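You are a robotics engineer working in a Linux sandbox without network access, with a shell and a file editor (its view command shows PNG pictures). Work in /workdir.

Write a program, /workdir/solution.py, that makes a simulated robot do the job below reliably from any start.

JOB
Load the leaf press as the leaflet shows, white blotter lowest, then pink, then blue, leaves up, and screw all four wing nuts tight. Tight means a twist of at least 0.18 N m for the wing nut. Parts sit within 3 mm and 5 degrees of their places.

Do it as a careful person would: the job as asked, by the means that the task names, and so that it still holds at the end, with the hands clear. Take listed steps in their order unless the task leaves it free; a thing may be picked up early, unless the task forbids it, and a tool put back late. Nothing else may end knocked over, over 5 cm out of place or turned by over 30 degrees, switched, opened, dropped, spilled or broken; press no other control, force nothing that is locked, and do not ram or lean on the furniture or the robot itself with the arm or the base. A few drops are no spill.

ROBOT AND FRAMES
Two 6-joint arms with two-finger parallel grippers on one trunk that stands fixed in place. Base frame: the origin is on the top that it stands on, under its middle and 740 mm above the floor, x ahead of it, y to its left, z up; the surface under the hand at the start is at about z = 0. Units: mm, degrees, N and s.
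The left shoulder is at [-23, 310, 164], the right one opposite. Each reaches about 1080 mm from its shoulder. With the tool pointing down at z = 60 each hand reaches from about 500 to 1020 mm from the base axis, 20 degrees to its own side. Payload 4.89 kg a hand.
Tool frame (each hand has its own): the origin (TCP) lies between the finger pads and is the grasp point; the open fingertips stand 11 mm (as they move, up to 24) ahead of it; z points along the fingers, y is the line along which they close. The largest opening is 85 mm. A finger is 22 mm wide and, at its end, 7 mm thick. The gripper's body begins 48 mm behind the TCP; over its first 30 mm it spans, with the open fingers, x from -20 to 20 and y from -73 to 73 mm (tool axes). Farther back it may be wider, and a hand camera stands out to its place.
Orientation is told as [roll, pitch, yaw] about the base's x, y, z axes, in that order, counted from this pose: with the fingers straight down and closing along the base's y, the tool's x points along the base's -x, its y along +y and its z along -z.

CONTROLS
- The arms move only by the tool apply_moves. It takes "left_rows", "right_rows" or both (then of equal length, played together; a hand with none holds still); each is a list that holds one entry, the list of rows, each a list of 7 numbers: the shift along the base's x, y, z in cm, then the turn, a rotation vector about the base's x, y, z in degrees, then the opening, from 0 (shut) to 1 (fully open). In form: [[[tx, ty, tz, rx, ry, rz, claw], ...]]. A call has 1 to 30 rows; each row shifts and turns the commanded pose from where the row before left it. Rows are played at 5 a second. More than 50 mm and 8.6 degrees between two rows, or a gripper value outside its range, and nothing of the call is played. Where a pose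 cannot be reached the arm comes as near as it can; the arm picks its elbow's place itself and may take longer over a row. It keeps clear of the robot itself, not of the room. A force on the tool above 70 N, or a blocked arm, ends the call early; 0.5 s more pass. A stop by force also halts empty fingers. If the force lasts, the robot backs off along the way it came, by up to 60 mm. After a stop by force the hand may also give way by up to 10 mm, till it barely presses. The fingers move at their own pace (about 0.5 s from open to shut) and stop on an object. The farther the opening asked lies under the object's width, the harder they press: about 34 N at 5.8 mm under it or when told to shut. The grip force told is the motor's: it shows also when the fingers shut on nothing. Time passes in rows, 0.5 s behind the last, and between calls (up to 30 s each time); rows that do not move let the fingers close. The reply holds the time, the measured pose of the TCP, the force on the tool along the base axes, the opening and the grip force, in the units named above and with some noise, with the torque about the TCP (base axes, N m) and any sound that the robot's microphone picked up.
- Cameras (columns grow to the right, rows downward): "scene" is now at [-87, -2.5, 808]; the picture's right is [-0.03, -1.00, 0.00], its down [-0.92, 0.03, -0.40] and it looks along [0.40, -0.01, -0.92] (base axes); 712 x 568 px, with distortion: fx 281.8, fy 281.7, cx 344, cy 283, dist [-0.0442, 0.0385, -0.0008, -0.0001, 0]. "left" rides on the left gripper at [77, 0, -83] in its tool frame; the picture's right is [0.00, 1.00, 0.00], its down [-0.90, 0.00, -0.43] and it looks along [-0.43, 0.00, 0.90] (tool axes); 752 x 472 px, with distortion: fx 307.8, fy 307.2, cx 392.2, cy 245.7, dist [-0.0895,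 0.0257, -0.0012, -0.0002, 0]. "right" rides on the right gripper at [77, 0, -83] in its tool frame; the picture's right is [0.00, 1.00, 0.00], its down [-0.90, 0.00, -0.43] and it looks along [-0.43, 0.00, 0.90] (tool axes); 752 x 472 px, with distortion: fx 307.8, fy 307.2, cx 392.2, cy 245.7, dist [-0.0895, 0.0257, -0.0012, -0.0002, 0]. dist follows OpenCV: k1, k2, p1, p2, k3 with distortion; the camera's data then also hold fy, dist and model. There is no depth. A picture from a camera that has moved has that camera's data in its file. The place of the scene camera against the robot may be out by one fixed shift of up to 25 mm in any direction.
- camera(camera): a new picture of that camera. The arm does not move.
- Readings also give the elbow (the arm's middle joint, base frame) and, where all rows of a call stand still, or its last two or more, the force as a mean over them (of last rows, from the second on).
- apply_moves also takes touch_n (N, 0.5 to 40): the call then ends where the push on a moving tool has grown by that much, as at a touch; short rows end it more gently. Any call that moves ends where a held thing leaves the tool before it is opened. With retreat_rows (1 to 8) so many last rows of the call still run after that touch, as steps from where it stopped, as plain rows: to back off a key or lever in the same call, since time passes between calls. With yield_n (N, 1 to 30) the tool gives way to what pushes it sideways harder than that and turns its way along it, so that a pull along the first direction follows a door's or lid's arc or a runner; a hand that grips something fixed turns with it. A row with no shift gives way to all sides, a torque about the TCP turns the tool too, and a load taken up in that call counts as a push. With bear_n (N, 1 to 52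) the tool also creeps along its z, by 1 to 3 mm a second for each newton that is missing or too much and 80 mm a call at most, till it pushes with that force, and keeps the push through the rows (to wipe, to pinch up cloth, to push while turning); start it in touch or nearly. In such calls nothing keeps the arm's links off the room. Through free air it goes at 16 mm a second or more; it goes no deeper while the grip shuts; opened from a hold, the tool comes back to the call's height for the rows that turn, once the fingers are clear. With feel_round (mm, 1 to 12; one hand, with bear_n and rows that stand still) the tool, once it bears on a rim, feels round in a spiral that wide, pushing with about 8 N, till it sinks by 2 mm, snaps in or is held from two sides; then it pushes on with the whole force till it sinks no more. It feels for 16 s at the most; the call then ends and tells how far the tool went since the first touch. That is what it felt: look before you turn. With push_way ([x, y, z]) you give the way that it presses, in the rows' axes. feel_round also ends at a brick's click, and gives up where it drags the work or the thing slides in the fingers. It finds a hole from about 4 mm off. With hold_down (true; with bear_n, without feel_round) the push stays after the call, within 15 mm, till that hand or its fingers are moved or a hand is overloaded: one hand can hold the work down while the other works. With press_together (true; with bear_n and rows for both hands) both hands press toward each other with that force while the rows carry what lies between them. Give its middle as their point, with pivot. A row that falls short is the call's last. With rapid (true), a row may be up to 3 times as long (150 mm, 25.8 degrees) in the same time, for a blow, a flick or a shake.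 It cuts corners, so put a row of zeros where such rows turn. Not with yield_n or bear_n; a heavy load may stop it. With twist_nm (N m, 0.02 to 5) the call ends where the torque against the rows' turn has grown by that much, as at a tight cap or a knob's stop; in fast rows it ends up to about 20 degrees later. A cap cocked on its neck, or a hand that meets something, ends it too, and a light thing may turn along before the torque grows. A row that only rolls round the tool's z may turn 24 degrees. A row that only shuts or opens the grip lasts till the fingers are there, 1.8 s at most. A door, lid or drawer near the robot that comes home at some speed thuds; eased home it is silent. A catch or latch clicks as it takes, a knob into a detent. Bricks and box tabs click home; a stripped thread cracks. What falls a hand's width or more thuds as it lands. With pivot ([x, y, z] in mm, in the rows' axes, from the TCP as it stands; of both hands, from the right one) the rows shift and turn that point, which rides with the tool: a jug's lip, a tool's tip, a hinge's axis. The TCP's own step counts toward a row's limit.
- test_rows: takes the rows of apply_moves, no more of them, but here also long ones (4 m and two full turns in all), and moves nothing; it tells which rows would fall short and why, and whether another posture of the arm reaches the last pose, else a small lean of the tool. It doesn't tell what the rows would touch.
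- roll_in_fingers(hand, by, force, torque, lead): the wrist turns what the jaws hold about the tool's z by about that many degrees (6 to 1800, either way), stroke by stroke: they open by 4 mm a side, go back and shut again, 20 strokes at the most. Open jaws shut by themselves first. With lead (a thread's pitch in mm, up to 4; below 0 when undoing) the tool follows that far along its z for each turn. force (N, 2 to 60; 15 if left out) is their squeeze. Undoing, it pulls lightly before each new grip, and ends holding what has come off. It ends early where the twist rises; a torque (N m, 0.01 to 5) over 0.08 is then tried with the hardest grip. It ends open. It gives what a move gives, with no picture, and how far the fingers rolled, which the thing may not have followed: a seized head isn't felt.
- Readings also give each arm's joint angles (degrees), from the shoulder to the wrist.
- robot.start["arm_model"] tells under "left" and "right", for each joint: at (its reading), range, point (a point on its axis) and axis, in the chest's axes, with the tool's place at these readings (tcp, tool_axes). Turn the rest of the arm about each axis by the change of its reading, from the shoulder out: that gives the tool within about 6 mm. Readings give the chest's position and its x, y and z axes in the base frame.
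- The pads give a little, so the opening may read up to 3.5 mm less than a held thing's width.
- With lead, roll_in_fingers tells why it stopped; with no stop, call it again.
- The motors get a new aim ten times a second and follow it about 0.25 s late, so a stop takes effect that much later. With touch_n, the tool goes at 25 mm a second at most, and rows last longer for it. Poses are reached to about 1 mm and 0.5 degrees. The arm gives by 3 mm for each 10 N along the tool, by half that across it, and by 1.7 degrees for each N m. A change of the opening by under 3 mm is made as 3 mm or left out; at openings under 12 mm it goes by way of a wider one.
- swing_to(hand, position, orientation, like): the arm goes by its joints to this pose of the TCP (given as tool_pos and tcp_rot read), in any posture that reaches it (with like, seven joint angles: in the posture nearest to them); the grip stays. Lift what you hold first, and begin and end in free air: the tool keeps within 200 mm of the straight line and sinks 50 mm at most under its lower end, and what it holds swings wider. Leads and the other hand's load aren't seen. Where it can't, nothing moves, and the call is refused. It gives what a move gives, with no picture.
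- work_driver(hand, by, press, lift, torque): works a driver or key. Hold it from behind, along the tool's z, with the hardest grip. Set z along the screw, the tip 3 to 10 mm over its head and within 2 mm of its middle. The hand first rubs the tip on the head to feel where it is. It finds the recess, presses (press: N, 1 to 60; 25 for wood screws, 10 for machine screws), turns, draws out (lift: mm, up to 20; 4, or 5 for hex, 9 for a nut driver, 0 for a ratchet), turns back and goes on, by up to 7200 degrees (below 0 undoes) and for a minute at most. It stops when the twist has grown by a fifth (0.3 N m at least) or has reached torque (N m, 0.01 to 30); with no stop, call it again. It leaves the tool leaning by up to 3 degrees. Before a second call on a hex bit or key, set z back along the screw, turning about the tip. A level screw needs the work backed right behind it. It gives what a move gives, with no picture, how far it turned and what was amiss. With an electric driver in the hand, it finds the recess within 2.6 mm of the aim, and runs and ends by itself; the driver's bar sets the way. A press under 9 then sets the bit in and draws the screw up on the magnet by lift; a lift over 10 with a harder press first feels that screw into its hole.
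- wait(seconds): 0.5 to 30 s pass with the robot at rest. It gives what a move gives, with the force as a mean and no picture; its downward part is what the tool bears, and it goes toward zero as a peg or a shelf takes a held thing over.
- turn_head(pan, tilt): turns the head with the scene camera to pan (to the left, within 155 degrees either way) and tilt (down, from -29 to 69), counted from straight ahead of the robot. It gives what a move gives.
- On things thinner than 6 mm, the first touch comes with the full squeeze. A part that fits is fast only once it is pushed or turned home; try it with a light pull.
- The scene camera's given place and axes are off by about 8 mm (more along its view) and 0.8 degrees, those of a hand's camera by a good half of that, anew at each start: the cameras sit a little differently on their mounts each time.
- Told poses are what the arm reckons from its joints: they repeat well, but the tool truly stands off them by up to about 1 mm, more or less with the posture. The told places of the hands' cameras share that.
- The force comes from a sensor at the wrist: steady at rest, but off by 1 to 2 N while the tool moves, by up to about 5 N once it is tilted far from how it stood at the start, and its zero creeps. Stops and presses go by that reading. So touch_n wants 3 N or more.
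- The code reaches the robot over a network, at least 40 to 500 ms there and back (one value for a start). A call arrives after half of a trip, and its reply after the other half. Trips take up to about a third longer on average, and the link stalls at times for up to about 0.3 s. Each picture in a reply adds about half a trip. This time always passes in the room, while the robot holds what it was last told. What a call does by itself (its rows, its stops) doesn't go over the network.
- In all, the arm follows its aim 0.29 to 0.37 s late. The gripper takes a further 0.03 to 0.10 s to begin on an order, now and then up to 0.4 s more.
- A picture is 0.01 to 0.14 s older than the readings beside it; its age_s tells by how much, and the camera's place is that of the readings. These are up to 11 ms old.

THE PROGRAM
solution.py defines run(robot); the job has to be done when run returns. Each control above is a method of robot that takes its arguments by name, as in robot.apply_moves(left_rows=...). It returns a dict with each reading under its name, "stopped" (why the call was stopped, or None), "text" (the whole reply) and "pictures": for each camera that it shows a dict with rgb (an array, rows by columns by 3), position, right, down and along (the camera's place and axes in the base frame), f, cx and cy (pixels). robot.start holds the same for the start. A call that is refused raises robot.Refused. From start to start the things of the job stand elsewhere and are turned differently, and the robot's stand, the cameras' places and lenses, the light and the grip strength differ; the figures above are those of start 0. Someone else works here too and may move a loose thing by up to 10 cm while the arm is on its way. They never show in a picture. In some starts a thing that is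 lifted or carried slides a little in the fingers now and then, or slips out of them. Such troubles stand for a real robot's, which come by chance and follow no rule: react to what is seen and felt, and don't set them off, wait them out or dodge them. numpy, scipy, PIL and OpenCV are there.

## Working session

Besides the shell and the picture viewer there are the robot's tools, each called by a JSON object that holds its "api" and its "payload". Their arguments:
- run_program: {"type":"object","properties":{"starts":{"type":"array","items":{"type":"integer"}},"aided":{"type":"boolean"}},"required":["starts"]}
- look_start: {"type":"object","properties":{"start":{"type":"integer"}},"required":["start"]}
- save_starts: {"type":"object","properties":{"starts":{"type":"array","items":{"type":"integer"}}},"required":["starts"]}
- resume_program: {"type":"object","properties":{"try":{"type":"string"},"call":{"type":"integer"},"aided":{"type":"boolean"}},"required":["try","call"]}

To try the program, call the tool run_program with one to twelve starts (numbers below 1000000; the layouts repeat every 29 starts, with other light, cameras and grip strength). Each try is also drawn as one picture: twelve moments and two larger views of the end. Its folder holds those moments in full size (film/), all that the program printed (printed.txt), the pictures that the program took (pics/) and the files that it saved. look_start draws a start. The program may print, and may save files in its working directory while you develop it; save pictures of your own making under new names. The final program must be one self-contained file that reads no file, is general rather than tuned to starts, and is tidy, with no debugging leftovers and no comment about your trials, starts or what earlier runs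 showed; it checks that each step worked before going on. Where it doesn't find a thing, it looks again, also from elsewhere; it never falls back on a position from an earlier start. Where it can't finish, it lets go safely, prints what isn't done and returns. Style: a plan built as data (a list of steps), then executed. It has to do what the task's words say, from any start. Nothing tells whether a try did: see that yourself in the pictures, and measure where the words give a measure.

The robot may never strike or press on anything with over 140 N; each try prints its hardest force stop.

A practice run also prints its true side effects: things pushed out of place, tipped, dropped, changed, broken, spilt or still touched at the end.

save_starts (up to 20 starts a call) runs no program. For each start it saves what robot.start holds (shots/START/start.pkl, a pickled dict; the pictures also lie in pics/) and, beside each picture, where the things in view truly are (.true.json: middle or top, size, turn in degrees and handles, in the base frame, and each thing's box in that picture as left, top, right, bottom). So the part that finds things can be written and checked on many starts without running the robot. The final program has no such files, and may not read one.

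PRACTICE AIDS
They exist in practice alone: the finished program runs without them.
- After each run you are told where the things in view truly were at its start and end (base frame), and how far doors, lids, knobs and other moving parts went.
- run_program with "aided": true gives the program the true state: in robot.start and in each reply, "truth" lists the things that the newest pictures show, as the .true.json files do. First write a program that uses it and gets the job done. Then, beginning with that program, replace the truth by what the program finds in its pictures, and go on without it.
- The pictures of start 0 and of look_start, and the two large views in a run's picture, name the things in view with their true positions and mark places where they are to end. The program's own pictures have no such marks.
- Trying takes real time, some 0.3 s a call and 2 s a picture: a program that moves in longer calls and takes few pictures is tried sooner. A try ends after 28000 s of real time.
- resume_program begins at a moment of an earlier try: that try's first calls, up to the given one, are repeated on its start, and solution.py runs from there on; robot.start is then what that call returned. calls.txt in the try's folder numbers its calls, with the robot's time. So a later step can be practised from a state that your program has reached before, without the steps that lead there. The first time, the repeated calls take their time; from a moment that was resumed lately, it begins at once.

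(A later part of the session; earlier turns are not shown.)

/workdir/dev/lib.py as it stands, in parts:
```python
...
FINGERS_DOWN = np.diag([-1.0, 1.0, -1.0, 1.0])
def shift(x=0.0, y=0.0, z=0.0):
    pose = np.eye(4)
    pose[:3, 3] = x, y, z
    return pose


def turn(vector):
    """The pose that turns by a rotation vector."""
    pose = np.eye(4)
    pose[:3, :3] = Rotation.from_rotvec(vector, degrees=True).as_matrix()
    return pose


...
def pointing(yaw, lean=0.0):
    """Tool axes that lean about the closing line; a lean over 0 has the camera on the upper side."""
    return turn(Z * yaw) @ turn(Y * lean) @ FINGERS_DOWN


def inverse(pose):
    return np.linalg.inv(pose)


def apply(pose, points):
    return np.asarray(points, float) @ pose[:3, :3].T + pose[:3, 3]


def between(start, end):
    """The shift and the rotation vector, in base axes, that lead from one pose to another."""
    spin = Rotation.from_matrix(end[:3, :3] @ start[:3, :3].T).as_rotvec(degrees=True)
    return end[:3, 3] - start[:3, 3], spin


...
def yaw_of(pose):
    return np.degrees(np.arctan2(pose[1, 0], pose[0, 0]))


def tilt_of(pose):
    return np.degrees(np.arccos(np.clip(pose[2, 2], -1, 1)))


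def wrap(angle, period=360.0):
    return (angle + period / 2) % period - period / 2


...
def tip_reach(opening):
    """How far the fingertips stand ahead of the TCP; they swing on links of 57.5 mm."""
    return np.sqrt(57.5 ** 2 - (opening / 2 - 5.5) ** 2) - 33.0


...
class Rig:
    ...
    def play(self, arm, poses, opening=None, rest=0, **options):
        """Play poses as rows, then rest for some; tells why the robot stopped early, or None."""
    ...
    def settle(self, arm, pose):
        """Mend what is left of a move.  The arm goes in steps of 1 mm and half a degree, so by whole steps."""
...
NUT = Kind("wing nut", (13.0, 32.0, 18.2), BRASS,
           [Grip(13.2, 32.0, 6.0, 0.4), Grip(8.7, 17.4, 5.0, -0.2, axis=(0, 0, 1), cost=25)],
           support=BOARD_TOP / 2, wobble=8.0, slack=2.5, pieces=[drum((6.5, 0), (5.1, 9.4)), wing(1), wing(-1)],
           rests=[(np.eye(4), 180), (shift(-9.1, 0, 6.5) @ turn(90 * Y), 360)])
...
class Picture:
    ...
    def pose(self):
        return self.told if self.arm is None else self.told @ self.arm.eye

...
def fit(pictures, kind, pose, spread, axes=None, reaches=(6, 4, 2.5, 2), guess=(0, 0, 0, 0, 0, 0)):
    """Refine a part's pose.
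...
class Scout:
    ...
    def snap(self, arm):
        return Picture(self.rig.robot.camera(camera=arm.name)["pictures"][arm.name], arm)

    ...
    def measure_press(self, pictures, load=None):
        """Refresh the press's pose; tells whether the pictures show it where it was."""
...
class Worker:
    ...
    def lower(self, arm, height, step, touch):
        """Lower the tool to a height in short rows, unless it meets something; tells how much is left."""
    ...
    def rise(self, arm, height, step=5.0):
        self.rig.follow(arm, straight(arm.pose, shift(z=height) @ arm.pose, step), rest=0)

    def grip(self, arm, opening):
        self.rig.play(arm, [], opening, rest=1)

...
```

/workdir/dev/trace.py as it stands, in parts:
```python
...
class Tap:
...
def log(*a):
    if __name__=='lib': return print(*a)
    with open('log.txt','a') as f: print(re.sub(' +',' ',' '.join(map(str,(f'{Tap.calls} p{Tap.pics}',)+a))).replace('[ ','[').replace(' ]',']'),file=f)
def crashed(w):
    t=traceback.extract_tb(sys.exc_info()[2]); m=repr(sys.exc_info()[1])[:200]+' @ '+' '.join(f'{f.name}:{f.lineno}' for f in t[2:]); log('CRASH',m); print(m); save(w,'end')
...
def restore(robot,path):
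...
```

```bash
cd /workdir; cat src/40_vision.py; for f in dev/x1.py dev/r1.py dev/trace.py dev/build.sh dev/res.sh dev/off.py dev/lg.sh; do echo "#### $f"; cat $f; done
```

```text
# ------------------------------------------------------------------------------------ vision

EDGE_NOISE = 0.35       # pixels
FAINT_EDGE = 3.0        # grey levels in half a pixel


def finger_boxes(opening):
    """Tool-frame boxes (middle pose, size) of the fingers and their links, a little oversize."""
    tip, side = tip_reach(opening), opening / 2
    return [(shift(0, sign * (side + y), tip - back), size) for sign in (-1, 1) for y, back, size in (
        (3.7, 19, (24, 9.5, 40)), (10, 27, (18, 12, 42)), (17, 66, (42, 36, 52)))]


def blocked(origin, points, boxes):
    """Which of the points are hidden from the origin behind one of the boxes."""
    rays = (points - origin).reshape(-1, 3).T
    hidden = np.zeros(rays.shape[1], bool)
    for middle, size in boxes:
        start, half = (origin - middle[:3, 3]) @ middle[:3, :3], np.array(size) / 2
        slowness = 1 / (middle[:3, :3].T @ rays + 1e-9)
        a, b = (-half - start)[:, None] * slowness, (half - start)[:, None] * slowness
        enter, leave = np.minimum(a, b).max(0), np.maximum(a, b).min(0)
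        hidden |= (enter < leave) & (enter < 1) & (leave > 0)
    return hidden.reshape(points.shape[:-1])


class Picture:
    """A picture with its camera's place.  A hand's picture also knows the tool's pose."""

    def __init__(self, shot, arm=None):
        self.rgb = np.float32(shot["rgb"])
        self.told = np.eye(4)
        self.told[:3] = np.stack([shot[key] for key in ("right", "down", "along", "position")], 1)
        self.focus = np.array([shot["f"], shot.get("fy", shot["f"])])
        self.centre = np.array([shot["cx"], shot["cy"]]) - 0.5
        self.lens = np.array(shot.get("dist", np.zeros(5)), float)
        self.arm = arm
        self.tool = None if arm is None else arm.pose.copy()
        self.screens = [] if arm is None else [(arm.pose @ m, size) for m, size in finger_boxes(arm.opening)]
        self.grey = self.table_colour()

    @property
    def pose(self):
        return self.told if self.arm is None else self.told @ self.arm.eye

    def behind(self, boxes):
        """The same picture, with what these boxes hide left out."""
        picture = copy.copy(self)
        picture.screens = self.screens + boxes
        return picture

    def aim(self):
        """The point of the table in the picture's middle."""
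        return self.pose[:3, 3] - self.pose[:3, 2] * self.pose[2, 3] / self.pose[2, 2]

    def project(self, points, pose=None):
        pose = self.pose if pose is None else pose
        local = (points - pose[:3, 3]) @ pose[:3, :3]
        depth = np.maximum(local[..., 2], 1.0)
        x, y = local[..., 0] / depth, local[..., 1] / depth
        k1, k2, p1, p2, _ = self.lens
        square = np.minimum(x * x + y * y, 4.0)
        radial = 1 + square * (k1 + k2 * square)
        return self.centre + self.focus * np.stack([x * radial + 2 * p1 * x * y + p2 * (square + 2 * x * x),
                                                    y * radial + p1 * (square + 2 * y * y) + 2 * p2 * x * y], -1)

    def shows(self, points):
        pixels = self.project(points)
        inside = ((pixels > 5) & (pixels < np.array(self.rgb.shape[1::-1]) - 6)).all(-1)
        return inside & ~blocked(self.pose[:3, 3], points, self.screens)

    def colours(self, pixels):
        pixels = np.float32(pixels)
        return cv2.remap(self.rgb, pixels[..., 0], pixels[..., 1], cv2.INTER_LINEAR, borderMode=cv2.BORDER_REPLICATE)

    @staticmethod
    def raw_tint(colours):
        red, green, blue = np.moveaxis(np.log(np.maximum(colours, 0) + 4), -1, 0)
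        return np.stack([red - green, blue - green, green], -1)

    def tint(self, colours):
        return self.raw_tint(colours) - self.grey

    def table_colour(self):
        """The tint of the bare table, which shows the camera's colour cast and exposure."""
        points = plane_grid((270, 0), (280, 800), 8.0, 0.0)
        tints = self.raw_tint(self.colours(self.project(points)))[self.shows(points)]
        known = getattr(self.arm, "grey", None)
        grey = np.array([-0.07, -0.11, np.log(120)]) if known is None else known.copy()
        for reach in (0.12, 0.08, 0.06, 0.05) if known is None else (0.05,):
            near = tints[(np.linalg.norm(tints[:, :2] - grey[:2], axis=1) < reach) & (tints[:, 2] > np.log(45))]
            if len(near) > 60:
                grey[2] = np.percentile(near[:, 2], 60)
                grey[:2] = np.median(near[:, :2], 0) if known is None else grey[:2]
        return grey

    def plan_view(self, colour, points):
        """How much each point of a grid has a colour, and whether it can be seen."""
        seen = self.shows(points)
        return np.float32(colour.likeness(self.tint(self.colours(self.project(points)))) * seen), np.float32(seen)


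def plane_grid(middle, reach, step, z):
    """Level points, with x along the columns and y along the rows."""
    x, y = (m + step * np.arange(-int(r / step), int(r / step) + 1) for m, r in zip(middle, np.broadcast_to(reach, 2)))
    return np.stack([*np.meshgrid(x, y), np.full((len(y), len(x)), float(z))], -1)


# -- searching by colour and shape

def stencil(kind, pose, eye, z, cells):
    """Masks of a part and of its surroundings, as a view from the eye casts them on the level z."""
    step, half, band = np.linalg.norm(kind.size) / cells, int(0.7 * cells), cells // 18
    body = np.zeros((2 * half + 1,) * 2, np.uint8)
    middle = (pose @ kind.middle)[:2, 3]
    for piece in kind.pieces:
        points = apply(pose, piece[piece[:, 2] == kind.size[2]] if len(kind.edges) else piece)
        cast = eye + (points - eye) * ((z - eye[2]) / (points[:, 2:] - eye[2]))
        hull = cv2.convexHull(np.int32(((cast[:, :2] - middle) / step + half) * 16 + 0.5))
        cv2.fillConvexPoly(body, hull, 1, shift=4)
    kernel = np.ones((2 * band + 1,) * 2, np.uint8)
    around = cv2.dilate(body, kernel) - body
    if min(kind.size[:2]) > 40:
        body -= cv2.erode(body, kernel)         # leaves cover a blotter's middle
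    return np.float32(body / body.sum()), np.float32(around / around.sum())


def match(picture, kind, attitude, place, yaws, cells, slack):
    """The best (score, yaw, place) of a part near a place, on a grid of so many cells to its length."""
    step = np.linalg.norm(kind.size) / cells
    like, seen = picture.plan_view(kind.colour, plane_grid(place[:2], (int(0.7 * cells) + slack + 0.5) * step,
                                                           step, place[2]))
    trials = []
    for yaw in yaws:
        masks = stencil(kind, flat(place[0], place[1], 0, yaw) @ attitude, picture.pose[:3, 3], place[2], cells)
        body, around = (cv2.matchTemplate(like, mask, cv2.TM_CCORR) for mask in masks)
        if not seen.all():
            body /= np.maximum(cv2.matchTemplate(seen, masks[0], cv2.TM_CCORR), 0.7)
            around /= np.maximum(cv2.matchTemplate(seen, masks[1], cv2.TM_CCORR), 0.3)
        _, score, _, at = cv2.minMaxLoc(body - 0.7 * around)
        trials.append((score, yaw, place + np.array([at[0] - slack, at[1] - slack, 0]) * step))
    return max(trials, key=lambda trial: trial[0])


def peaks_of(scores, grid, spacing, least, most):
    """The highest peaks (score, point) of scores on a grid, before the leaflet."""
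    peaks = np.argwhere((scores == ndimage.maximum_filter(scores, int(spacing) | 1)) & (scores > least)
                        & (grid[..., 0] < LEAFLET_FOOT - 10))
    return sorted(((scores[tuple(at)], grid[tuple(at)]) for at in peaks), key=lambda peak: -peak[0])[:most]


def spot_washers(picture, middle, reach, support):
    """Washers have the table's colour, so they are found by their two round edges."""
    step = 0.9
    grid = plane_grid(middle[:2], reach, step, support + WASHER.size[2])
    light = cv2.GaussianBlur(np.log(picture.colours(picture.project(grid)).mean(-1) + 20), (0, 0), 0.7)
    slope = cv2.Sobel(light, cv2.CV_32F, 1, 0) + 1j * cv2.Sobel(light, cv2.CV_32F, 0, 1)
    direction = slope ** 2 / (np.abs(slope) ** 2 + 0.15 ** 2) * picture.shows(grid)
    offsets = plane_grid((0, 0), 12, step, 0) @ (1, 1j, 0)
    rings = [np.exp(-(np.abs(offsets) - radius) ** 2 / 0.8) for radius in (9.0, 3.25)]
    radial = np.exp(2j * np.angle(offsets)) * (0.7 * rings[0] / rings[0].sum() + 0.3 * rings[1] / rings[1].sum())
    scores = sum(cv2.filter2D(np.float32(part(direction)), -1, np.float32(part(radial))) for part in (np.real, np.imag))
    return [(score, shift(x, y, support)) for score, (x, y, _) in peaks_of(scores, grid, 20, 0.3, 10)]


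def spot(picture, kind, middle, reach, rest, support):
    """Rough poses (score, pose) of parts of one kind in a picture, within reach of a place."""
    if kind is WASHER:
        return spot_washers(picture, middle, reach, support)
    attitude, period = kind.rests[rest]
    attitude = shift(z=support) @ attitude
    kind = kind.look(attitude)
    z = apply(attitude, kind.edges[:1, :3] if len(kind.edges) else kind.points())[:, 2].mean()
    width = min(max(kind.size[1], 10), 60)
    step = max(width / 10, 1.5)
    grid = plane_grid(middle[:2], reach, step, z)
    blurred = cv2.GaussianBlur(picture.plan_view(kind.colour, grid)[0], (0, 0), 0.35 * width / step)
    blurred -= 0.7 * cv2.GaussianBlur(blurred, (0, 0), 0.9 * width / step)
    found = []
    for _, place in peaks_of(blurred, grid, 1.2 * width / step, 0.09, 10 if period else 30):
        score, yaw, place = match(picture, kind, attitude, place, range(0, period or 1, 12), 36, 15)
        if score > 0.2:
            yaws = yaw + np.arange(-6, 7, 2) if period else [0]
            score, yaw, place = match(picture, kind, attitude, place, yaws, 72, 5)
        if score > 0.25:
            found.append((score, flat(place[0], place[1], 0, yaw) @ attitude))
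    return apart(kind, found)


def apart(kind, found):
    """The best of scored poses (score, pose, ...) that do not stand for one and the same part."""
    kept = []
    for entry in sorted(found, key=lambda entry: -entry[0]):
        if not any(overlap(kind, entry[1], kind, other[1]) for other in kept):
            kept.append(entry)
    return kept


def overlap(kind, pose, other_kind, other_pose):
    """Whether, seen from above, a part's middle lies so near another part that both cannot be there."""
    middle, other = pose @ kind.middle, other_pose @ other_kind.middle
    point = np.append(middle[:2, 3], other[2, 3])
    return box_distance(point, [(other, other_kind.size)]) < min(max(min(kind.size[:2]) / 2 - 1, 6), 12)


# -- fitting a part to the edges in pictures

def expected_edges(picture, kind, pose):
    """Part-frame points on edges that the picture should show, their normals in it, and their flags."""
    if len(kind.edges):
        points, outward = kind.edges[:, :3], kind.edges[:, 3:6]
        pixels, beside, outside = (picture.project(apply(pose, points + 0.1 * step))
                                   for step in (0, np.cross(Z, outward), outward))
        normals = unit(beside - pixels)[:, ::-1] * (1, -1)
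        return points, normals * np.sign(((outside - pixels) * normals).sum(1))[:, None], kind.edges[:, 6]
    hulls, samples = [], []
    for owner, piece in enumerate(kind.pieces):
        pixels = picture.project(apply(pose, piece))
        order = cv2.convexHull(np.float32(pixels), returnPoints=False)[:, 0]
        a, b = pixels[order], pixels[np.roll(order, -1)]
        normals = unit(b - a)[:, ::-1] * (1, -1)
        hulls.append((a, normals))
        ends = np.concatenate([[0], np.cumsum(np.linalg.norm(b - a, axis=1))])
        places = np.linspace(0, ends[-1], max(16, int(ends[-1] / 2.2)), endpoint=False)
        side = np.searchsorted(ends, places, "right") - 1
        share = ((places - ends[side]) / np.diff(ends)[side])[:, None]
        points = piece[order[side]] * (1 - share) + piece[np.roll(order, -1)[side]] * share
        samples.append(np.column_stack([points, normals[side], np.full(len(side), owner)]))
    samples = np.concatenate(samples)
    pixels = picture.project(apply(pose, samples[:, :3]))
    free = samples[:, 2] > (kind.sunk + 4 if kind.open_below else -1)
    for owner, (a, normals) in enumerate(hulls):
        free &= (samples[:, 5] == owner) | (((pixels[:, None] - a) * normals).sum(-1).max(1) > 0.7)
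    return samples[free, :3], samples[free, 3:5], np.full(free.sum(), 2)


@dataclass
class Sighting:
    """Where points of a part were found in a picture, each across its edge."""
    picture: Picture
    points: np.ndarray
    pixels: np.ndarray
    normals: np.ndarray
    coloured: np.ndarray
    weights: np.ndarray     # faint edges count less
    sought: int
    total: int

    def misses(self, pose, camera=None):
        return ((self.picture.project(apply(pose, self.points), camera) - self.pixels) * self.normals).sum(1)


def sight(picture, kind, pose, reach):
    """Search across each expected edge, up to so many pixels away, for the real one."""
    points, normals, flags = expected_edges(picture, kind, pose)
    total = len(points)
    usable = picture.shows(apply(pose, points)) & ((flags > 0) | (reach < 3))
    points, normals, flags = points[usable], normals[usable], flags[usable]
    pixels = picture.project(apply(pose, points))
    if len(points) == 0:
        return Sighting(picture, points, pixels, normals, flags, flags, 0, total)
    offsets = np.arange(-reach - 2.5, reach + 2.6, 0.5)
    line = pixels[:, None] + offsets[:, None] * normals[:, None]
    sideways = (normals[:, ::-1] * (1, -1))[:, None]
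    profile = sum(picture.colours(line + k * sideways) for k in (-0.8, 0, 0.8)) / 3
    light = (profile @ (0.3, 0.59, 0.11))[..., None]
    slope = np.linalg.norm(ndimage.gaussian_filter1d(light + 0.6 * (profile - light), 1.3, axis=1, order=1), axis=-1)
    like = kind.colour.likeness(picture.tint(profile))
    before, here, after = slope[:, 3:-5], slope[:, 4:-4], slope[:, 5:-3]
    inner, outer, offsets = like[:, :-8], like[:, 8:], offsets[4:-4]
    contrast = here / (light[:, 4:-4, 0] + 25)
    score = (np.sqrt(np.minimum(contrast, 0.25)) * np.exp(-0.5 * (offsets / (0.8 * reach)) ** 2)
             * np.where(flags[:, None] > 0, 0.25 + inner, 1)
             * (1 - np.where(flags[:, None] > 1, 0.8, 0.3 * flags[:, None]) * outer))
    score *= (here >= before) & (here > after) & (contrast > 0.012)
    at = np.arange(len(points)), score.argmax(1)
    between_steps = 0.25 * (before - after)[at] / np.minimum((before - 2 * here + after)[at], -1e-6)
    found = score[at] > 0
    pixels = pixels + (offsets[at[1]] + between_steps)[:, None] * normals
    columns = points, pixels, normals, np.where(flags > 0, inner[at], 1), here[at] / np.hypot(here[at], FAINT_EDGE)
    return Sighting(picture, *(column[found] for column in columns), len(points), total)


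def robust_solve(misses, step, spread, scale, rounds=3):
    """Gauss-Newton on a step that makes the misses small; spread is its prior, scale a tolerable miss."""
    for _ in range(rounds):
        now = misses(step)
        slopes = np.stack([misses(step + 0.01 * axis) - now for axis in np.eye(len(step))], 1) / 0.01
        weights = 1 / (1 + (now / scale) ** 2) ** 2 / max(scale, 2 * EDGE_NOISE) ** 2
        prior = np.diag(1 / np.square(spread))
        step = step - np.linalg.solve((slopes.T * weights) @ slopes + prior, (slopes.T * weights) @ now + prior @ step)
    return step


@dataclass
class Fit:
    pose: np.ndarray
    quality: float          # the share of the sought edges that lie where they should
    shown: float            # the share of the part's edges that could be sought
    colour: float           # how far the part has its kind's colour along them
    sightings: list
    step: np.ndarray        # from the pose with which it began

    def trust(self, shown=0.7):
        return self.quality * min(1, self.shown / shown) * min(1, self.colour / 0.55)


def fit(pictures, kind, pose, spread, axes=None, reaches=(6, 4, 2.5, 2), guess=(0, 0, 0, 0, 0, 0)):
    """Refine a part's pose.

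    spread: how far it may be off, along and about axes at the part's middle.  guess: where the search begins.
    """
    frame = (np.eye(4) if axes is None else axes).copy()
    frame[:3, 3] = (pose @ kind.middle)[:3, 3]
    local = inverse(frame) @ pose
    step = np.array(guess, float)
    pose = frame @ nudge(step) @ local
    for reach in reaches:
        sightings = [sight(picture, kind, pose, reach) for picture in pictures]

        def misses(trial):
            moved = frame @ nudge(trial) @ local
            return np.concatenate([s.misses(moved) * s.weights for s in sightings])
        step = robust_solve(misses, step, spread, max(reach / 3, 0.7))
        pose = frame @ nudge(step) @ local
    close = [np.abs(s.misses(pose)) < 0.9 for s in sightings]
    return Fit(pose, min(c.sum() / max(s.sought, 1) for c, s in zip(close, sightings)),
               max(s.sought / max(s.total, 1) for s in sightings),
               min(s.coloured[c].mean() if c.any() else 0 for c, s in zip(close, sightings)), sightings, step)


def detect(picture, kind, middle, reach, levels=()):
    """Fits (trust, pose, fit) of the parts of one kind that a picture shows near a place."""
    found = []
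    for rest, support in kind.lodgings(levels):
        for score, pose in spot(picture, kind, middle, reach, rest, support):
            wobble = kind.wobble
            result = fit([picture], kind.look(pose), pose, (4, 4, 5, wobble, wobble, 6))
            found.append((result.trust() * min(1, score / 0.35), result.pose, result))
    return sorted((entry for entry in found if entry[0] > 0.3), key=lambda entry: -entry[0])
#### dev/x1.py
def screw_on(self,a,pose):
    rig=self.rig; w=self; b=self.bench
    def tz(n=3):
        v=[]
        for _ in range(n): rig.play(a,[]); v.append(a.torque[2])
        return np.mean(v)
    def spin(axis,d,step=22,dz=0,**k):
        n=int(np.ceil(abs(d)/step)); F=shift(*axis[:2],0)
        return rig.play(a,[shift(z=dz*(i+1)/n)@F@turn(-Z*d*(i+1)/n)@inverse(F)@a.pose for i in range(n)],rest=1,**k)
    seat=inverse(b.press.pose)@pose@a.held.pose
    log('nut bottom',(inverse(b.press.pose)@a.pose@a.held.pose)[:3,3])
    rig.play(a,[shift(z=-1)@a.pose],rest=2); yaw0=a.pose.copy()
    spin((a.pose@a.held.pose)[:3,3],180,15); log('first',a.force,a.torque*1000)
    a.held=None; w.grip(a,43)
    def home(z):
        P=yaw0.copy(); P[:3,:3]=pointing(yaw_of(yaw0@FINGERS_DOWN))[:3,:3]; P[:3,3]=apply(b.press.pose,(*seat[:2,3],z)); return P
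    def look(tag):
        p=w.scout.snap(a); w.scout.measure_press([p])
        g=b.press.pose@shift(*seat[:2,3],h[0]); best=max((fit([p],NUT,g@turn(Z*y),(.5,.5,2,1,1,8),reaches=(8,5,3,2)) for y in range(0,180,20)),key=lambda f:f.quality)
        P=inverse(b.press.pose)@best.pose; h[0]=P[2,3]; log(tag,'nut',P[:3,3],'yaw %.0f tilt %.0f q %.2f s %.2f'%(wrap(yaw_of(best.pose)-yaw_of(a.pose),180),tilt_of(P),best.quality,best.shown))
    h=[62.5]; Zt=66+tip_reach(15)
    rig.settle(a,home(Zt)@turn(Z*180)); look('start')
    for k in range(24):
        spin(a.pose[:3,3],-100); spin(a.pose[:3,3],-wrap(yaw_of(home(Zt)@turn(-Z*LEAD_IN))-yaw_of(a.pose)))
        rig.settle(a,home(Zt)@turn(-Z*LEAD_IN)); w.grip(a,15); t0=tz(2)
        s=spin(a.pose[:3,3],180+LEAD_IN,12,twist_nm=0.07); log('stroke',k,'%.0f'%wrap(yaw_of(home(Zt))-yaw_of(a.pose)),a.opening,a.squeeze,a.force,'%.3f %.3f'%(t0,a.torque[2]),(s or '')[:70],rig.reply.get('sound',''))
        if s:
            out=[]
            for j in range(20):
                t=tz()-t0; out.append('%.0f:%.0f(%.0f)'%(wrap(yaw_of(home(Zt))-yaw_of(a.pose)),t*1000,a.squeeze))
                if t>LIMIT[0]: break
                spin(a.pose[:3,3],3,3)
            log(' '.join(out),a.force,a.opening,[l for l in rig.reply['text'].split('\n') if 'sound' in l or 'hear' in l])
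            if t>0.1:
                spin(a.pose[:3,3],-8); w.grip(a,43); look('end'); break
        w.grip(a,43)
        if k%3==0: look('k')
    LIMIT.append(LIMIT.pop(0))
    w.rise(a,30,10); b.built.append(Part(NUT,seat))
LIMIT=[0.25,0.35,0.5,0.8]
Worker.screw_on=screw_on
#### dev/r1.py
def run(robot):
    w=Worker(Tap(robot)); Tap.rig=w.rig
    try:
        for i,step in enumerate(PLAN):
            log('STEP',i,step); step.do(w); w.rig.play(w.rig.arms[0],[]); save(w,f's{i+1}')
    except Exception: crashed(w)
#### dev/trace.py

# ---- development only
import re, pickle, time, os, sys, traceback
np.set_printoptions(suppress=True, precision=1, linewidth=200)
def desc(kind,P): return f'{(P@kind.middle)[:3,3].round(1)} yaw {yaw_of(P):.1f} tilt {tilt_of(P):.1f}'
class Tap:
    calls=0; clock=0; pics=0; shots=[]
    def __init__(s,r): s.r=r; s.start=r.start; s.Refused=r.Refused
    def __getattr__(s,n):
        f=getattr(s.r,n)
        def g(**k):
            out=f(**k); Tap.calls+=1; Tap.clock=out.get('clock',Tap.clock)
            if n=='camera':
                Tap.pics+=1; a=[a for a in Tap.rig.arms if a.name==k['camera']][0]
                Tap.shots.append((a.pose,a.opening,{k:v for k,v in out['pictures'][a.name].items() if k!='rgb'})); pickle.dump(Tap.shots,open('pics.pkl','wb'))
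            return out
        return g
def log(*a):
    if __name__=='lib': return print(*a)
    with open('log.txt','a') as f: print(re.sub(' +',' ',' '.join(map(str,(f'{Tap.calls} p{Tap.pics}',)+a))).replace('[ ','[').replace(' ]',']'),file=f)
def crashed(w):
    t=traceback.extract_tb(sys.exc_info()[2]); m=repr(sys.exc_info()[1])[:200]+' @ '+' '.join(f'{f.name}:{f.lineno}' for f in t[2:]); log('CRASH',m); print(m); save(w,'end')
def save(w,name):
    r=w.rig.robot; w.rig.robot=None; rep=w.rig.reply; w.rig.reply=None
    names={id(v):k for k,v in globals().items() if isinstance(v,Kind)}
    st=dict(arms=[{k:(v if k!='held' or v is None else (names[id(v.kind)],v.pose,v.width)) for k,v in a.__dict__.items()} for a in w.rig.arms],
        bench={k:v for k,v in w.bench.__dict__.items() if k in('stands','sums','boards')},
        parts={k:[(names[id(p.kind)],p.pose) for p in v] for k,v in dict(loose=w.bench.loose,built=w.bench.built,press=[w.bench.press] if w.bench.press else []).items()},calls=Tap.calls,pics=Tap.pics)
    st['bench']['sums']=np.float32(st['bench']['sums'])
    pickle.dump(st,open(name+'.pkl','wb')); w.rig.robot=r; w.rig.reply=rep
    log(f'{Tap.clock:.0f}s saved',name)
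def restore(robot,path):
    st=pickle.load(open(path,'rb')); G=globals(); start=robot.start
    robot.start=pickle.load(open('/workdir/shots/0/start.pkl','rb')); w=Worker(robot); robot.start=start
    for a,d in zip(w.rig.arms,st['arms']):
        a.__dict__.update(d)
        if a.held: a.held=Part(G[a.held[0]],*a.held[1:])
    w.bench.__dict__.update(st['bench']); P={k:[Part(G[n],p) for n,p in v] for k,v in st['parts'].items()}
    w.bench.loose,w.bench.built,w.bench.press=P['loose'],P['built'],(P['press']+[None])[0]
    Tap.calls=st['calls']; Tap.rig=w.rig
    if start and 'left_tool_pos' in start: w.rig.note(dict(start,stopped=None))
    return w
#### dev/build.sh
#!/bin/bash
cd /workdir; cat src/*.py "$@" > solution.py; cat src/*.py > dev/lib.py; python3 -m py_compile solution.py
#### dev/res.sh
#!/bin/bash
# res.sh RUN STEP0 [STEP1] [file]
cd /workdir; echo "import glob; FROM='$1'; STEP0=$2; STEP1=${3:-99}" > /tmp/from.py; dev/build.sh dev/trace.py /tmp/from.py ${4:-dev/r2.py}
grep "saved s$2\$" runs/$1*/log.txt; ls -d runs/$1*
#### dev/off.py
"""offline helpers: load a run's state and pictures"""
import sys,glob; sys.path.insert(0,'/workdir/dev')
from viz import *
import lib
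exec(open('/workdir/dev/trace.py').read(),lib.__dict__); lib.Tap.calls=0
class FR: start=None
def state(run,name):
    return lib.restore(FR(),glob.glob(f'/workdir/runs/{run}*/{name}.pkl')[0])
def pic(run,w,n):
    """n-th picture taken by the program (1-based), with the tool pose saved by the tap"""
    d=glob.glob(f'/workdir/runs/{run}*')[0]
    f=sorted(x for x in glob.glob(d+'/pics/*.png') if not x.split('/')[-1].startswith('000'))[n-1]
    j=json.load(open(f[:-3]+'json')); j['rgb']=cv2.imread(f)[...,::-1]
    arm=copy.copy(w.rig.arms[f.endswith('right.png')])
    T=np.eye(4); T[:3]=np.stack([j[k] for k in('right','down','along','position')],1)
    C=np.eye(4); s,c=np.sin(np.radians(25.6)),np.cos(np.radians(25.6)); C[:3]=np.array([[0,1,0],[-c,0,-s],[-s,0,c],[77,0,-83]]).T
    arm.pose=T@inverse(C)
    try:
        L=pickle.load(open(d+'/pics.pkl','rb'))[n-1]; arm.pose,arm.opening=L[:2]; j.update(L[2])
    except Exception: pass
    p=Picture(j,arm); p.file=f; return p
#### dev/lg.sh
#!/bin/bash
# lg.sh RUN [max lines] : notable log lines
cd /workdir; for d in runs/$1*; do echo "== $d"; grep -v " seen \| held \[\| press \[\| lined\| placed\|saved\|STEP\| move \|gripped\| felt \| touch\| sunk -\| sunk 0\| sunk 1\.\|found {}\| eye " $d/log.txt | cut -c1-${3:-220} | head -${2:-60}; done
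```

```bash
cd /workdir; grep -n "saved\|STEP 1[5-9]" runs/029_start3/log.txt | tail -8; awk 'NR>0' runs/029_start3/log.txt | sed -n '/STEP 16/,/STEP 17/p' | grep -v " seen \| held \| press \|lined" | cut -c1-260 | head -60; cat dev/r2.py; ls runs/029_start3
```

```text
216:398 p109 905s saved s14
230:420 p115 948s saved s15
231:420 p115 STEP 15 place the washer at (-50.0, 33.0)
249:451 p123 1013s saved s16
250:451 p123 STEP 16 place the wing nut at (50.0, 33.0)
342:1034 p146 2017s saved s17
343:1034 p146 STEP 17 place the wing nut at (-50.0, -33.0)
376:1066 p161 2087s saved end
451 p123 STEP 16 place the wing nut at (50.0, 33.0)
451 p123 move [173.7 36.3 7.9] yaw -143.4 tilt 87.7 left -25 False False
458 p125 gripped 31.9 17.1 [-1. 1.9 -0.1] [0.2 0.2 -0.2]
465 p126 touch [0.4 -0.5 2.1] [-2.6 4.1 3.9]
467 p126 move [226. 126. 9.1] yaw 120.0 tilt 0.0 left 0 False True
476 p128 gripped 31.9 16.2 [0.1 -0.4 -0.3] [-0.5 0.2 -0.1]
484 p130 touch [-0.1 -0.1 3.] [-0.7 -0.5 -0.6]
484 p130 sunk 4.5 drop 0.0
492 p132 touch [0.4 -0.4 3.2] [-0.5 -0.5 0.4]
492 p132 sunk 4.7 drop 0.0
500 p134 touch [0.6 0. 3.8] [0. -0.3 0.3]
500 p134 sunk 5.3 drop 0.0
509 p137 touch [-0.1 0.4 3.3] [0.1 0.2 0.8]
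509 p137 sunk 0.3 drop 0.0
509 p137 nut bottom [48.9 34.3 63.3]
511 p137 first [1.4 0.1 -0.2] [170. 10. 10.]
515 p138 start nut [49.9 33.1 62.3] yaw -0 tilt 1 q 0.79 s 1.00
602 p138 162:18(0) 165:5(1) 168:-5(1) 171:2(1) 174:2(1) 177:-15(0) -180:-5(1) -177:5(0) -174:28(1) -171:5(0) -168:-5(1) -165:-2(1) -162:-25(0) -159:2(2) -156:-15(1) -153:22(1) -150:2(1) -147:-2(1) -144:-15(0) -141:18(1) [-0.1 -0.2 -0.6] 15.6 []
604 p139 k nut [49.6 33.7 61.3] yaw -60 tilt 1 q 0.72 s 1.00
612 p139 stroke 1 180 15.6 0.2 [1.1 -0.3 -0.5] -0.040 0.010 
620 p139 stroke 2 180 15.1 1.5 [0.2 -0.3 -0.5] -0.030 0.000 
628 p139 stroke 3 180 15.6 1.3 [0.6 -0.4 -0.4] -0.020 0.010 
630 p140 k nut [49. 33.3 59.6] yaw -60 tilt 1 q 0.70 s 1.00
638 p140 stroke 4 180 16.1 1.2 [0.6 -0.2 -0.1] -0.030 0.010 
646 p140 stroke 5 180 15.1 1.2 [0.4 -0.2 -0.1] -0.030 -0.010 
653 p140 stroke 6 180 15.6 1.0 [-0.4 -0.4 -0.3] 0.000 -0.010 
655 p141 k nut [49.2 33.4 58.] yaw -59 tilt 1 q 0.70 s 1.00
663 p141 stroke 7 180 16.1 1.3 [0. -0.2 0.4] -0.035 0.020 
670 p141 stroke 8 180 15.1 1.0 [0.1 -0.2 -0.1] -0.010 0.000 
677 p141 stroke 9 180 15.6 1.0 [0. -0.5 -0.3] -0.015 -0.010 
679 p142 k nut [49.1 33.3 56.6] yaw -59 tilt 1 q 0.72 s 1.00
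687 p142 stopped: stopped in row 15 (left hand): the torque grew by the amount asked; the commanded pose is now the measured one 14.4 0.1
687 p142 stroke 10 126 14.4 0.1 [0. -0.5 -0.6] -0.005 -0.010 stopped in row 15 (left hand): the torque grew by the amount asked; th 
767 p142 126:-22(0) 128:-25(0) 131:-18(0) 134:15(2) 137:22(3) 140:62(3) 143:58(3) 146:55(2) 149:75(3) 152:88(3) 155:-15(0) 158:-35(0) 162:48(3) 164:-5(0) 167:45(3) 170:-8(0) 173:45(2) 176:-12(0) 179:65(2) -178:-25(0) [0.6 0. -0.6] 16.1 []
776 p142 stopped: stopped in row 5 (left hand): the torque grew by the amount asked; the commanded pose is now the measured one 14.4 0.1
776 p142 stroke 11 7 14.4 0.1 [0.3 -0.4 -0.2] -0.030 0.010 stopped in row 5 (left hand): the torque grew by the amount asked; the 
856 p142 6:10(0) 9:-20(0) 12:27(0) 15:83(2) 18:20(0) 21:13(0) 24:103(3) 27:20(0) 30:7(0) 33:20(0) 36:10(0) 39:73(1) 42:17(0) 45:40(0) 48:17(1) 51:33(0) 54:50(1) 58:47(0) 60:77(1) 63:30(0) [-3. -0.1 6.9] 15.1 []
866 p142 stopped: stopped in row 8 (left hand): the torque grew by the amount asked; the commanded pose is now the measured one 15.1 0.0
866 p142 stroke 12 63 15.1 0.0 [0.8 -0.8 1.] -0.040 -0.020 stopped in row 8 (left hand): the torque grew by the amount asked; the 
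946 p142 62:27(0) 65:10(0) 68:47(0) 71:57(0) 74:10(0) 77:30(0) 80:30(0) 83:33(0) 86:30(1) 89:20(0) 92:73(0) 95:57(0) 98:57(0) 102:60(0) 104:47(0) 107:40(0) 110:43(0) 113:73(0) 116:33(0) 120:53(0) [-0.4 0.4 3.6] 15.1 []
948 p143 k nut [48.9 34. 56.7] yaw -87 tilt 0 q 0.64 s 1.00
956 p143 stroke 13 180 15.1 0.2 [2.4 0.9 1.8] -0.010 0.020 
965 p143 stroke 14 -180 15.1 0.0 [0.5 -0.8 -0.2] -0.025 -0.010 
972 p143 stroke 15 180 15.1 0.1 [0.3 -0.6 -0.3] -0.010 -0.020 
974 p144 k nut [49.1 33.9 55.5] yaw -70 tilt 0 q 0.47 s 1.00
980 p144 stroke 16 -180 15.1 0.1 [0.1 -0.2 -0.2] -0.010 -0.010 
987 p144 stroke 17 180 15.1 0.0 [0.1 -0.4 -0.3] -0.010 -0.040 
994 p144 stroke 18 180 15.1 0.1 [0.2 -0.6 -0.1] 0.005 0.000 
996 p145 k nut [49.1 34. 54.7] yaw -67 tilt 0 q 0.41 s 1.00
1002 p145 stroke 19 180 15.6 0.1 [0.3 -0.6 -0.4] -0.030 -0.020 
1009 p145 stroke 20 180 15.6 0.1 [0.3 -0.8 -0.5] -0.025 -0.010 
1016 p145 stroke 21 180 14.4 0.1 [0.3 -0.6 -0.2] -0.030 -0.010 
1018 p146 k nut [49.3 34.4 55.1] yaw -26 tilt 0 q 0.49 s 1.00
1024 p146 stroke 22 180 15.6 0.0 [0.3 -0.4 0.3] -0.010 -0.010 
1031 p146 stroke 23 180 14.4 0.0 [-0.3 -0.4 -0.3] -0.025 -0.010 
1034 p146 2017s saved s17
1034 p146 STEP 17 place the wing nut at (-50.0, -33.0)
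def run(robot):
    w=restore(Tap(robot),glob.glob('/workdir/runs/%s*/s%d.pkl'%(FROM,STEP0))[0])
    try:
        for i,step in list(enumerate(PLAN))[STEP0:STEP1]:
            log('STEP',i,step); step.do(w); w.rig.play(w.rig.arms[0],[]); save(w,f's{i+1}')
    except Exception: crashed(w)
calls.txt
end.pkl
film
film.png
log.txt
pics
pics.pkl
printed.txt
s1.pkl
s10.pkl
s11.pkl
s12.pkl
s13.pkl
s14.pkl
s15.pkl
s16.pkl
s17.pkl
s2.pkl
s3.pkl
s4.pkl
s5.pkl
s6.pkl
s7.pkl
s8.pkl
s9.pkl
solution.py
```

```bash
cd /workdir; sed -n '505,513p' runs/029_start3/calls.txt | cut -c1-200; grep -n "p137" runs/029_start3/log.txt | cut -c1-200
```

```text
505 1121.5 s camera
506 1123.6 s apply_moves
507 1127.5 s apply_moves
508 1127.9 s camera
509 1129.8 s apply_moves
510 1131.6 s apply_moves
511 1135.3 s apply_moves
512 1137.1 s apply_moves
513 1138.8 s apply_moves
287:508 p137 held [0.9 -0.1 0.1 -0.1 -0.9 0.2] 0.77 [-0.2 -0.1 1.4 -0.1 -2.3 0.2] 0.74
288:509 p137 touch [-0.1 0.4 3.3] [0.1 0.2 0.8]
289:509 p137 sunk 0.3 drop 0.0
290:509 p137 nut bottom [48.9 34.3 63.3]
291:511 p137 first [1.4 0.1 -0.2] [170. 10. 10.]
```

View /workdir/runs/029_start3/film.png

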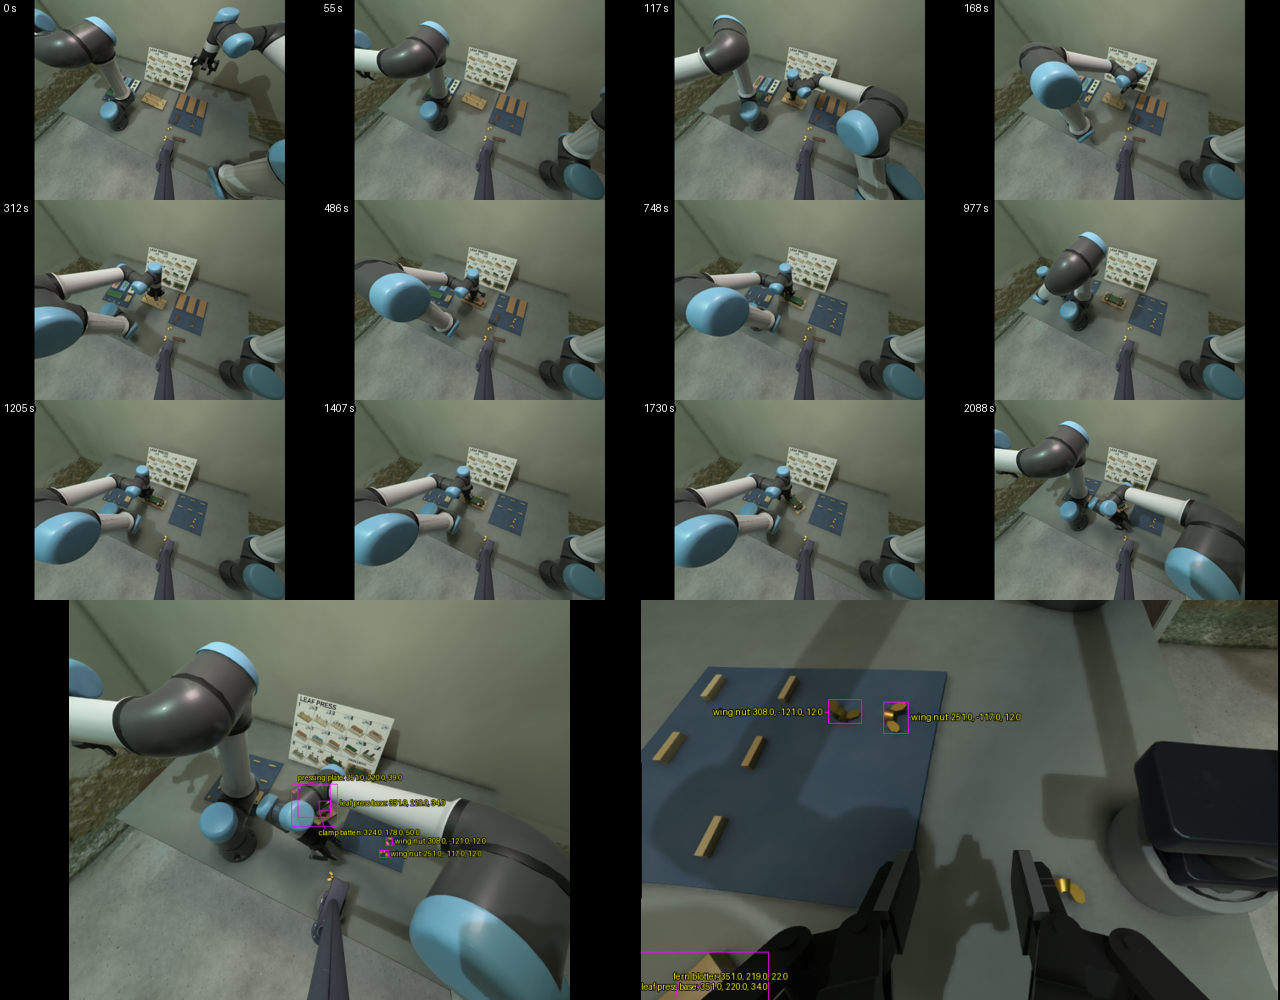

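```bash
cd /workdir; cat > dev/x2.py <<'EOF'
import glob
def run(robot):
    w=restore(Tap(robot),'/workdir/runs/029_start3/s16.pkl'); rig,b=w.rig,w.bench; a=rig.arms[0]
    rig.arms[1].parking=100; a.parking=None; a.asked=27
    try:
        def snd(): return [l for l in rig.reply['text'].split('\n') if 'sound' in l.lower() or 'hear' in l]
        def tz(n=3):
            v=[]
            for _ in range(n): rig.play(a,[]); v.append(a.torque[2])
            return np.mean(v)
        def roll(d,step=22,rest=1,**k):
            n=int(np.ceil(abs(d)/step)); return rig.play(a,[a.pose@turn(Z*d*(i+1)/n) for i in range(n)],rest=rest,**k)
        def tip(): return a.pose[2,3]-tip_reach(a.opening)-b.press.pose[2,3]
        w.grip(a,43)
        yaw0=yaw_of(a.pose@FINGERS_DOWN)+90
        log('joints',a.joints)
        if abs(a.joints[5])>60: pass
        def home(z):
            P=pointing(yaw0); P[:3,3]=apply(b.press.pose,(50,33,z+tip_reach(2.4))); return P
        def look(tag):
            p=w.scout.snap(a); w.scout.measure_press([p])
            g=b.press.pose@shift(50,33,h[0]); best=max((fit([p],NUT,g@turn(Z*y),(.5,.5,2,1,1,8),reaches=(8,5,3,2)) for y in range(0,180,20)),key=lambda f:f.quality)
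            P=inverse(b.press.pose)@best.pose; log(tag,'nut',P[:3,3],'yaw %.0f tilt %.0f q %.2f s %.2f'%(wrap(yaw_of(best.pose)-yaw_of(a.pose),180),tilt_of(P),best.quality,best.shown))
        h=[63.]; top=72.6
        look('start'); roll(-90); rig.settle(a,home(top+2)); log('joints',a.joints)
        for k in range(16):
            w.grip(a,0); g=(a.opening,a.squeeze,a.force.copy())
            s=rig.play(a,[],rest=3,bear_n=15); t1=tip(); f1=a.force.copy(); t0=a.torque[2]
            s=roll(180,12 if t1>68.7 else 6,bear_n=15,twist_nm=0.10); done=(yaw0-yaw_of(a.pose@FINGERS_DOWN)+20)%360-20
            log('stroke',k,'grip',*g,'tip %.1f %.1f'%(t1,tip()),f1,a.force,'done %.0f t %.3f %.3f'%(done,t0,a.torque[2]),(s or '')[:70],snd(),a.pose[:2,3]-home(0)[:2,3])
            if k==0: log(rig.reply['text'][:600])
            top=tip(); h[0]=max(57.3,top-9.4)
            if s and t1<69.5:
                rig.play(a,[],rest=3,bear_n=30); out=[]
                for j in range(40):
                    roll(2,2,rest=2,bear_n=30); t=a.torque[2]
                    out.append('%.0f:%.0f(%.0f)'%((yaw0-yaw_of(a.pose@FINGERS_DOWN)+20)%360-20,t*1000,a.force[2]))
                    if snd(): out.append(str(snd()))
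                    if abs(t)>0.35: break
                log(' '.join(out),a.force,a.opening,a.squeeze)
                log('after',tz(),a.force)
            z0=a.pose[2,3]; rig.play(a,[shift(z=2)@a.pose],43,rest=2); log('  up %.1f'%(a.pose[2,3]-z0),a.force,'%.0f'%((yaw0-yaw_of(a.pose@FINGERS_DOWN)+20)%360-20))
            if s and t1<69.5: break
            roll(-((yaw0-yaw_of(a.pose@FINGERS_DOWN)+20)%360-20)); log('  back',*between(home(top+2),a.pose)); rig.settle(a,home(top+2))
            if k%4==0: look('k')
        look('end'); w.rise(a,40,10); look('end')
    except Exception: crashed(w)
EOF
dev/build.sh dev/trace.py dev/x2.py
```

```text
(no output)
```

{"api": "resume_program", "payload": {"try": "029_start3", "call": 509}}

```text
start 3: the program ran to its end; ended at 1431 s after 140 calls; force stops 0; side effects: none; picture: runs/030_start3/film.png
truly, at the start (base frame, mm): leaf press base middle [346.0, 243.0, 34.0], turned 87.0 degrees; end stop middle [293.0, 476.0, 29.0], turned -86.0 degrees; end stop middle [251.0, 449.0, 29.0], turned -86.0 degrees; ivy blotter middle [411.0, 482.0, 16.0], turned 4.0 degrees; drying card middle [435.0, -154.0, 16.0], turned 0.0 degrees; fern blotter middle [400.0, 658.0, 16.0], turned 4.0 degrees; drying card middle [434.0, 22.0, 16.0], turned 0.0 degrees; willow blotter middle [405.0, 570.0, 16.0], turned 4.0 degrees; drying card middle [434.0, -66.0, 16.0], turned 0.0 degrees; pressing plate middle [261.0, 602.0, 19.0], turned -86.0 degrees; clamp batten middle [268.0, 12.0, 12.0], turned 175.0 degrees; clamp batten middle [124.0, -56.0, 6.0], turned -83.0 degrees; wide washer middle [189.0, 660.0, 15.0], turned -86.0 degrees; wide washer middle [192.0, 611.0, 15.0], turned -86.0 degrees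; wide washer middle [196.0, 561.0, 15.0], turned -86.0 degrees; wide washer middle [199.0, 511.0, 15.0], turned -86.0 degrees
truly, at the end (base frame, mm): leaf press base middle [349.0, 240.0, 34.0], turned 86.0 degrees; end stop middle [343.0, 155.0, 25.0], turned 1.0 degrees; end stop middle [355.0, 326.0, 25.0], turned 3.0 degrees; ivy blotter middle [350.0, 240.0, 16.0], turned 86.0 degrees; drying card middle [349.0, 240.0, 33.0], turned 86.0 degrees; fern blotter middle [350.0, 240.0, 22.0], turned 86.0 degrees; drying card middle [349.0, 240.0, 19.0], turned 86.0 degrees; willow blotter middle [350.0, 240.0, 29.0], turned 86.0 degrees; drying card middle [350.0, 241.0, 26.0], turned 86.0 degrees; pressing plate middle [349.0, 240.0, 39.0], turned -94.0 degrees; clamp batten middle [353.0, 290.0, 50.0], turned 176.0 degrees; clamp batten middle [346.0, 190.0, 50.0], turned -4.0 degrees; wide washer middle [314.0, 193.0, 56.0], turned -117.0 degrees; wide washer middle [386.0, 288.0, 57.0], turned 2.0 degrees; wide washer middle [378.0, 188.0, 57.0], turned 2.0 degrees; wide washer middle [320.0, 292.0, 56.0], turned 113.0 degrees
OutOfReach('the left hand fell short') @ follow:379
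```

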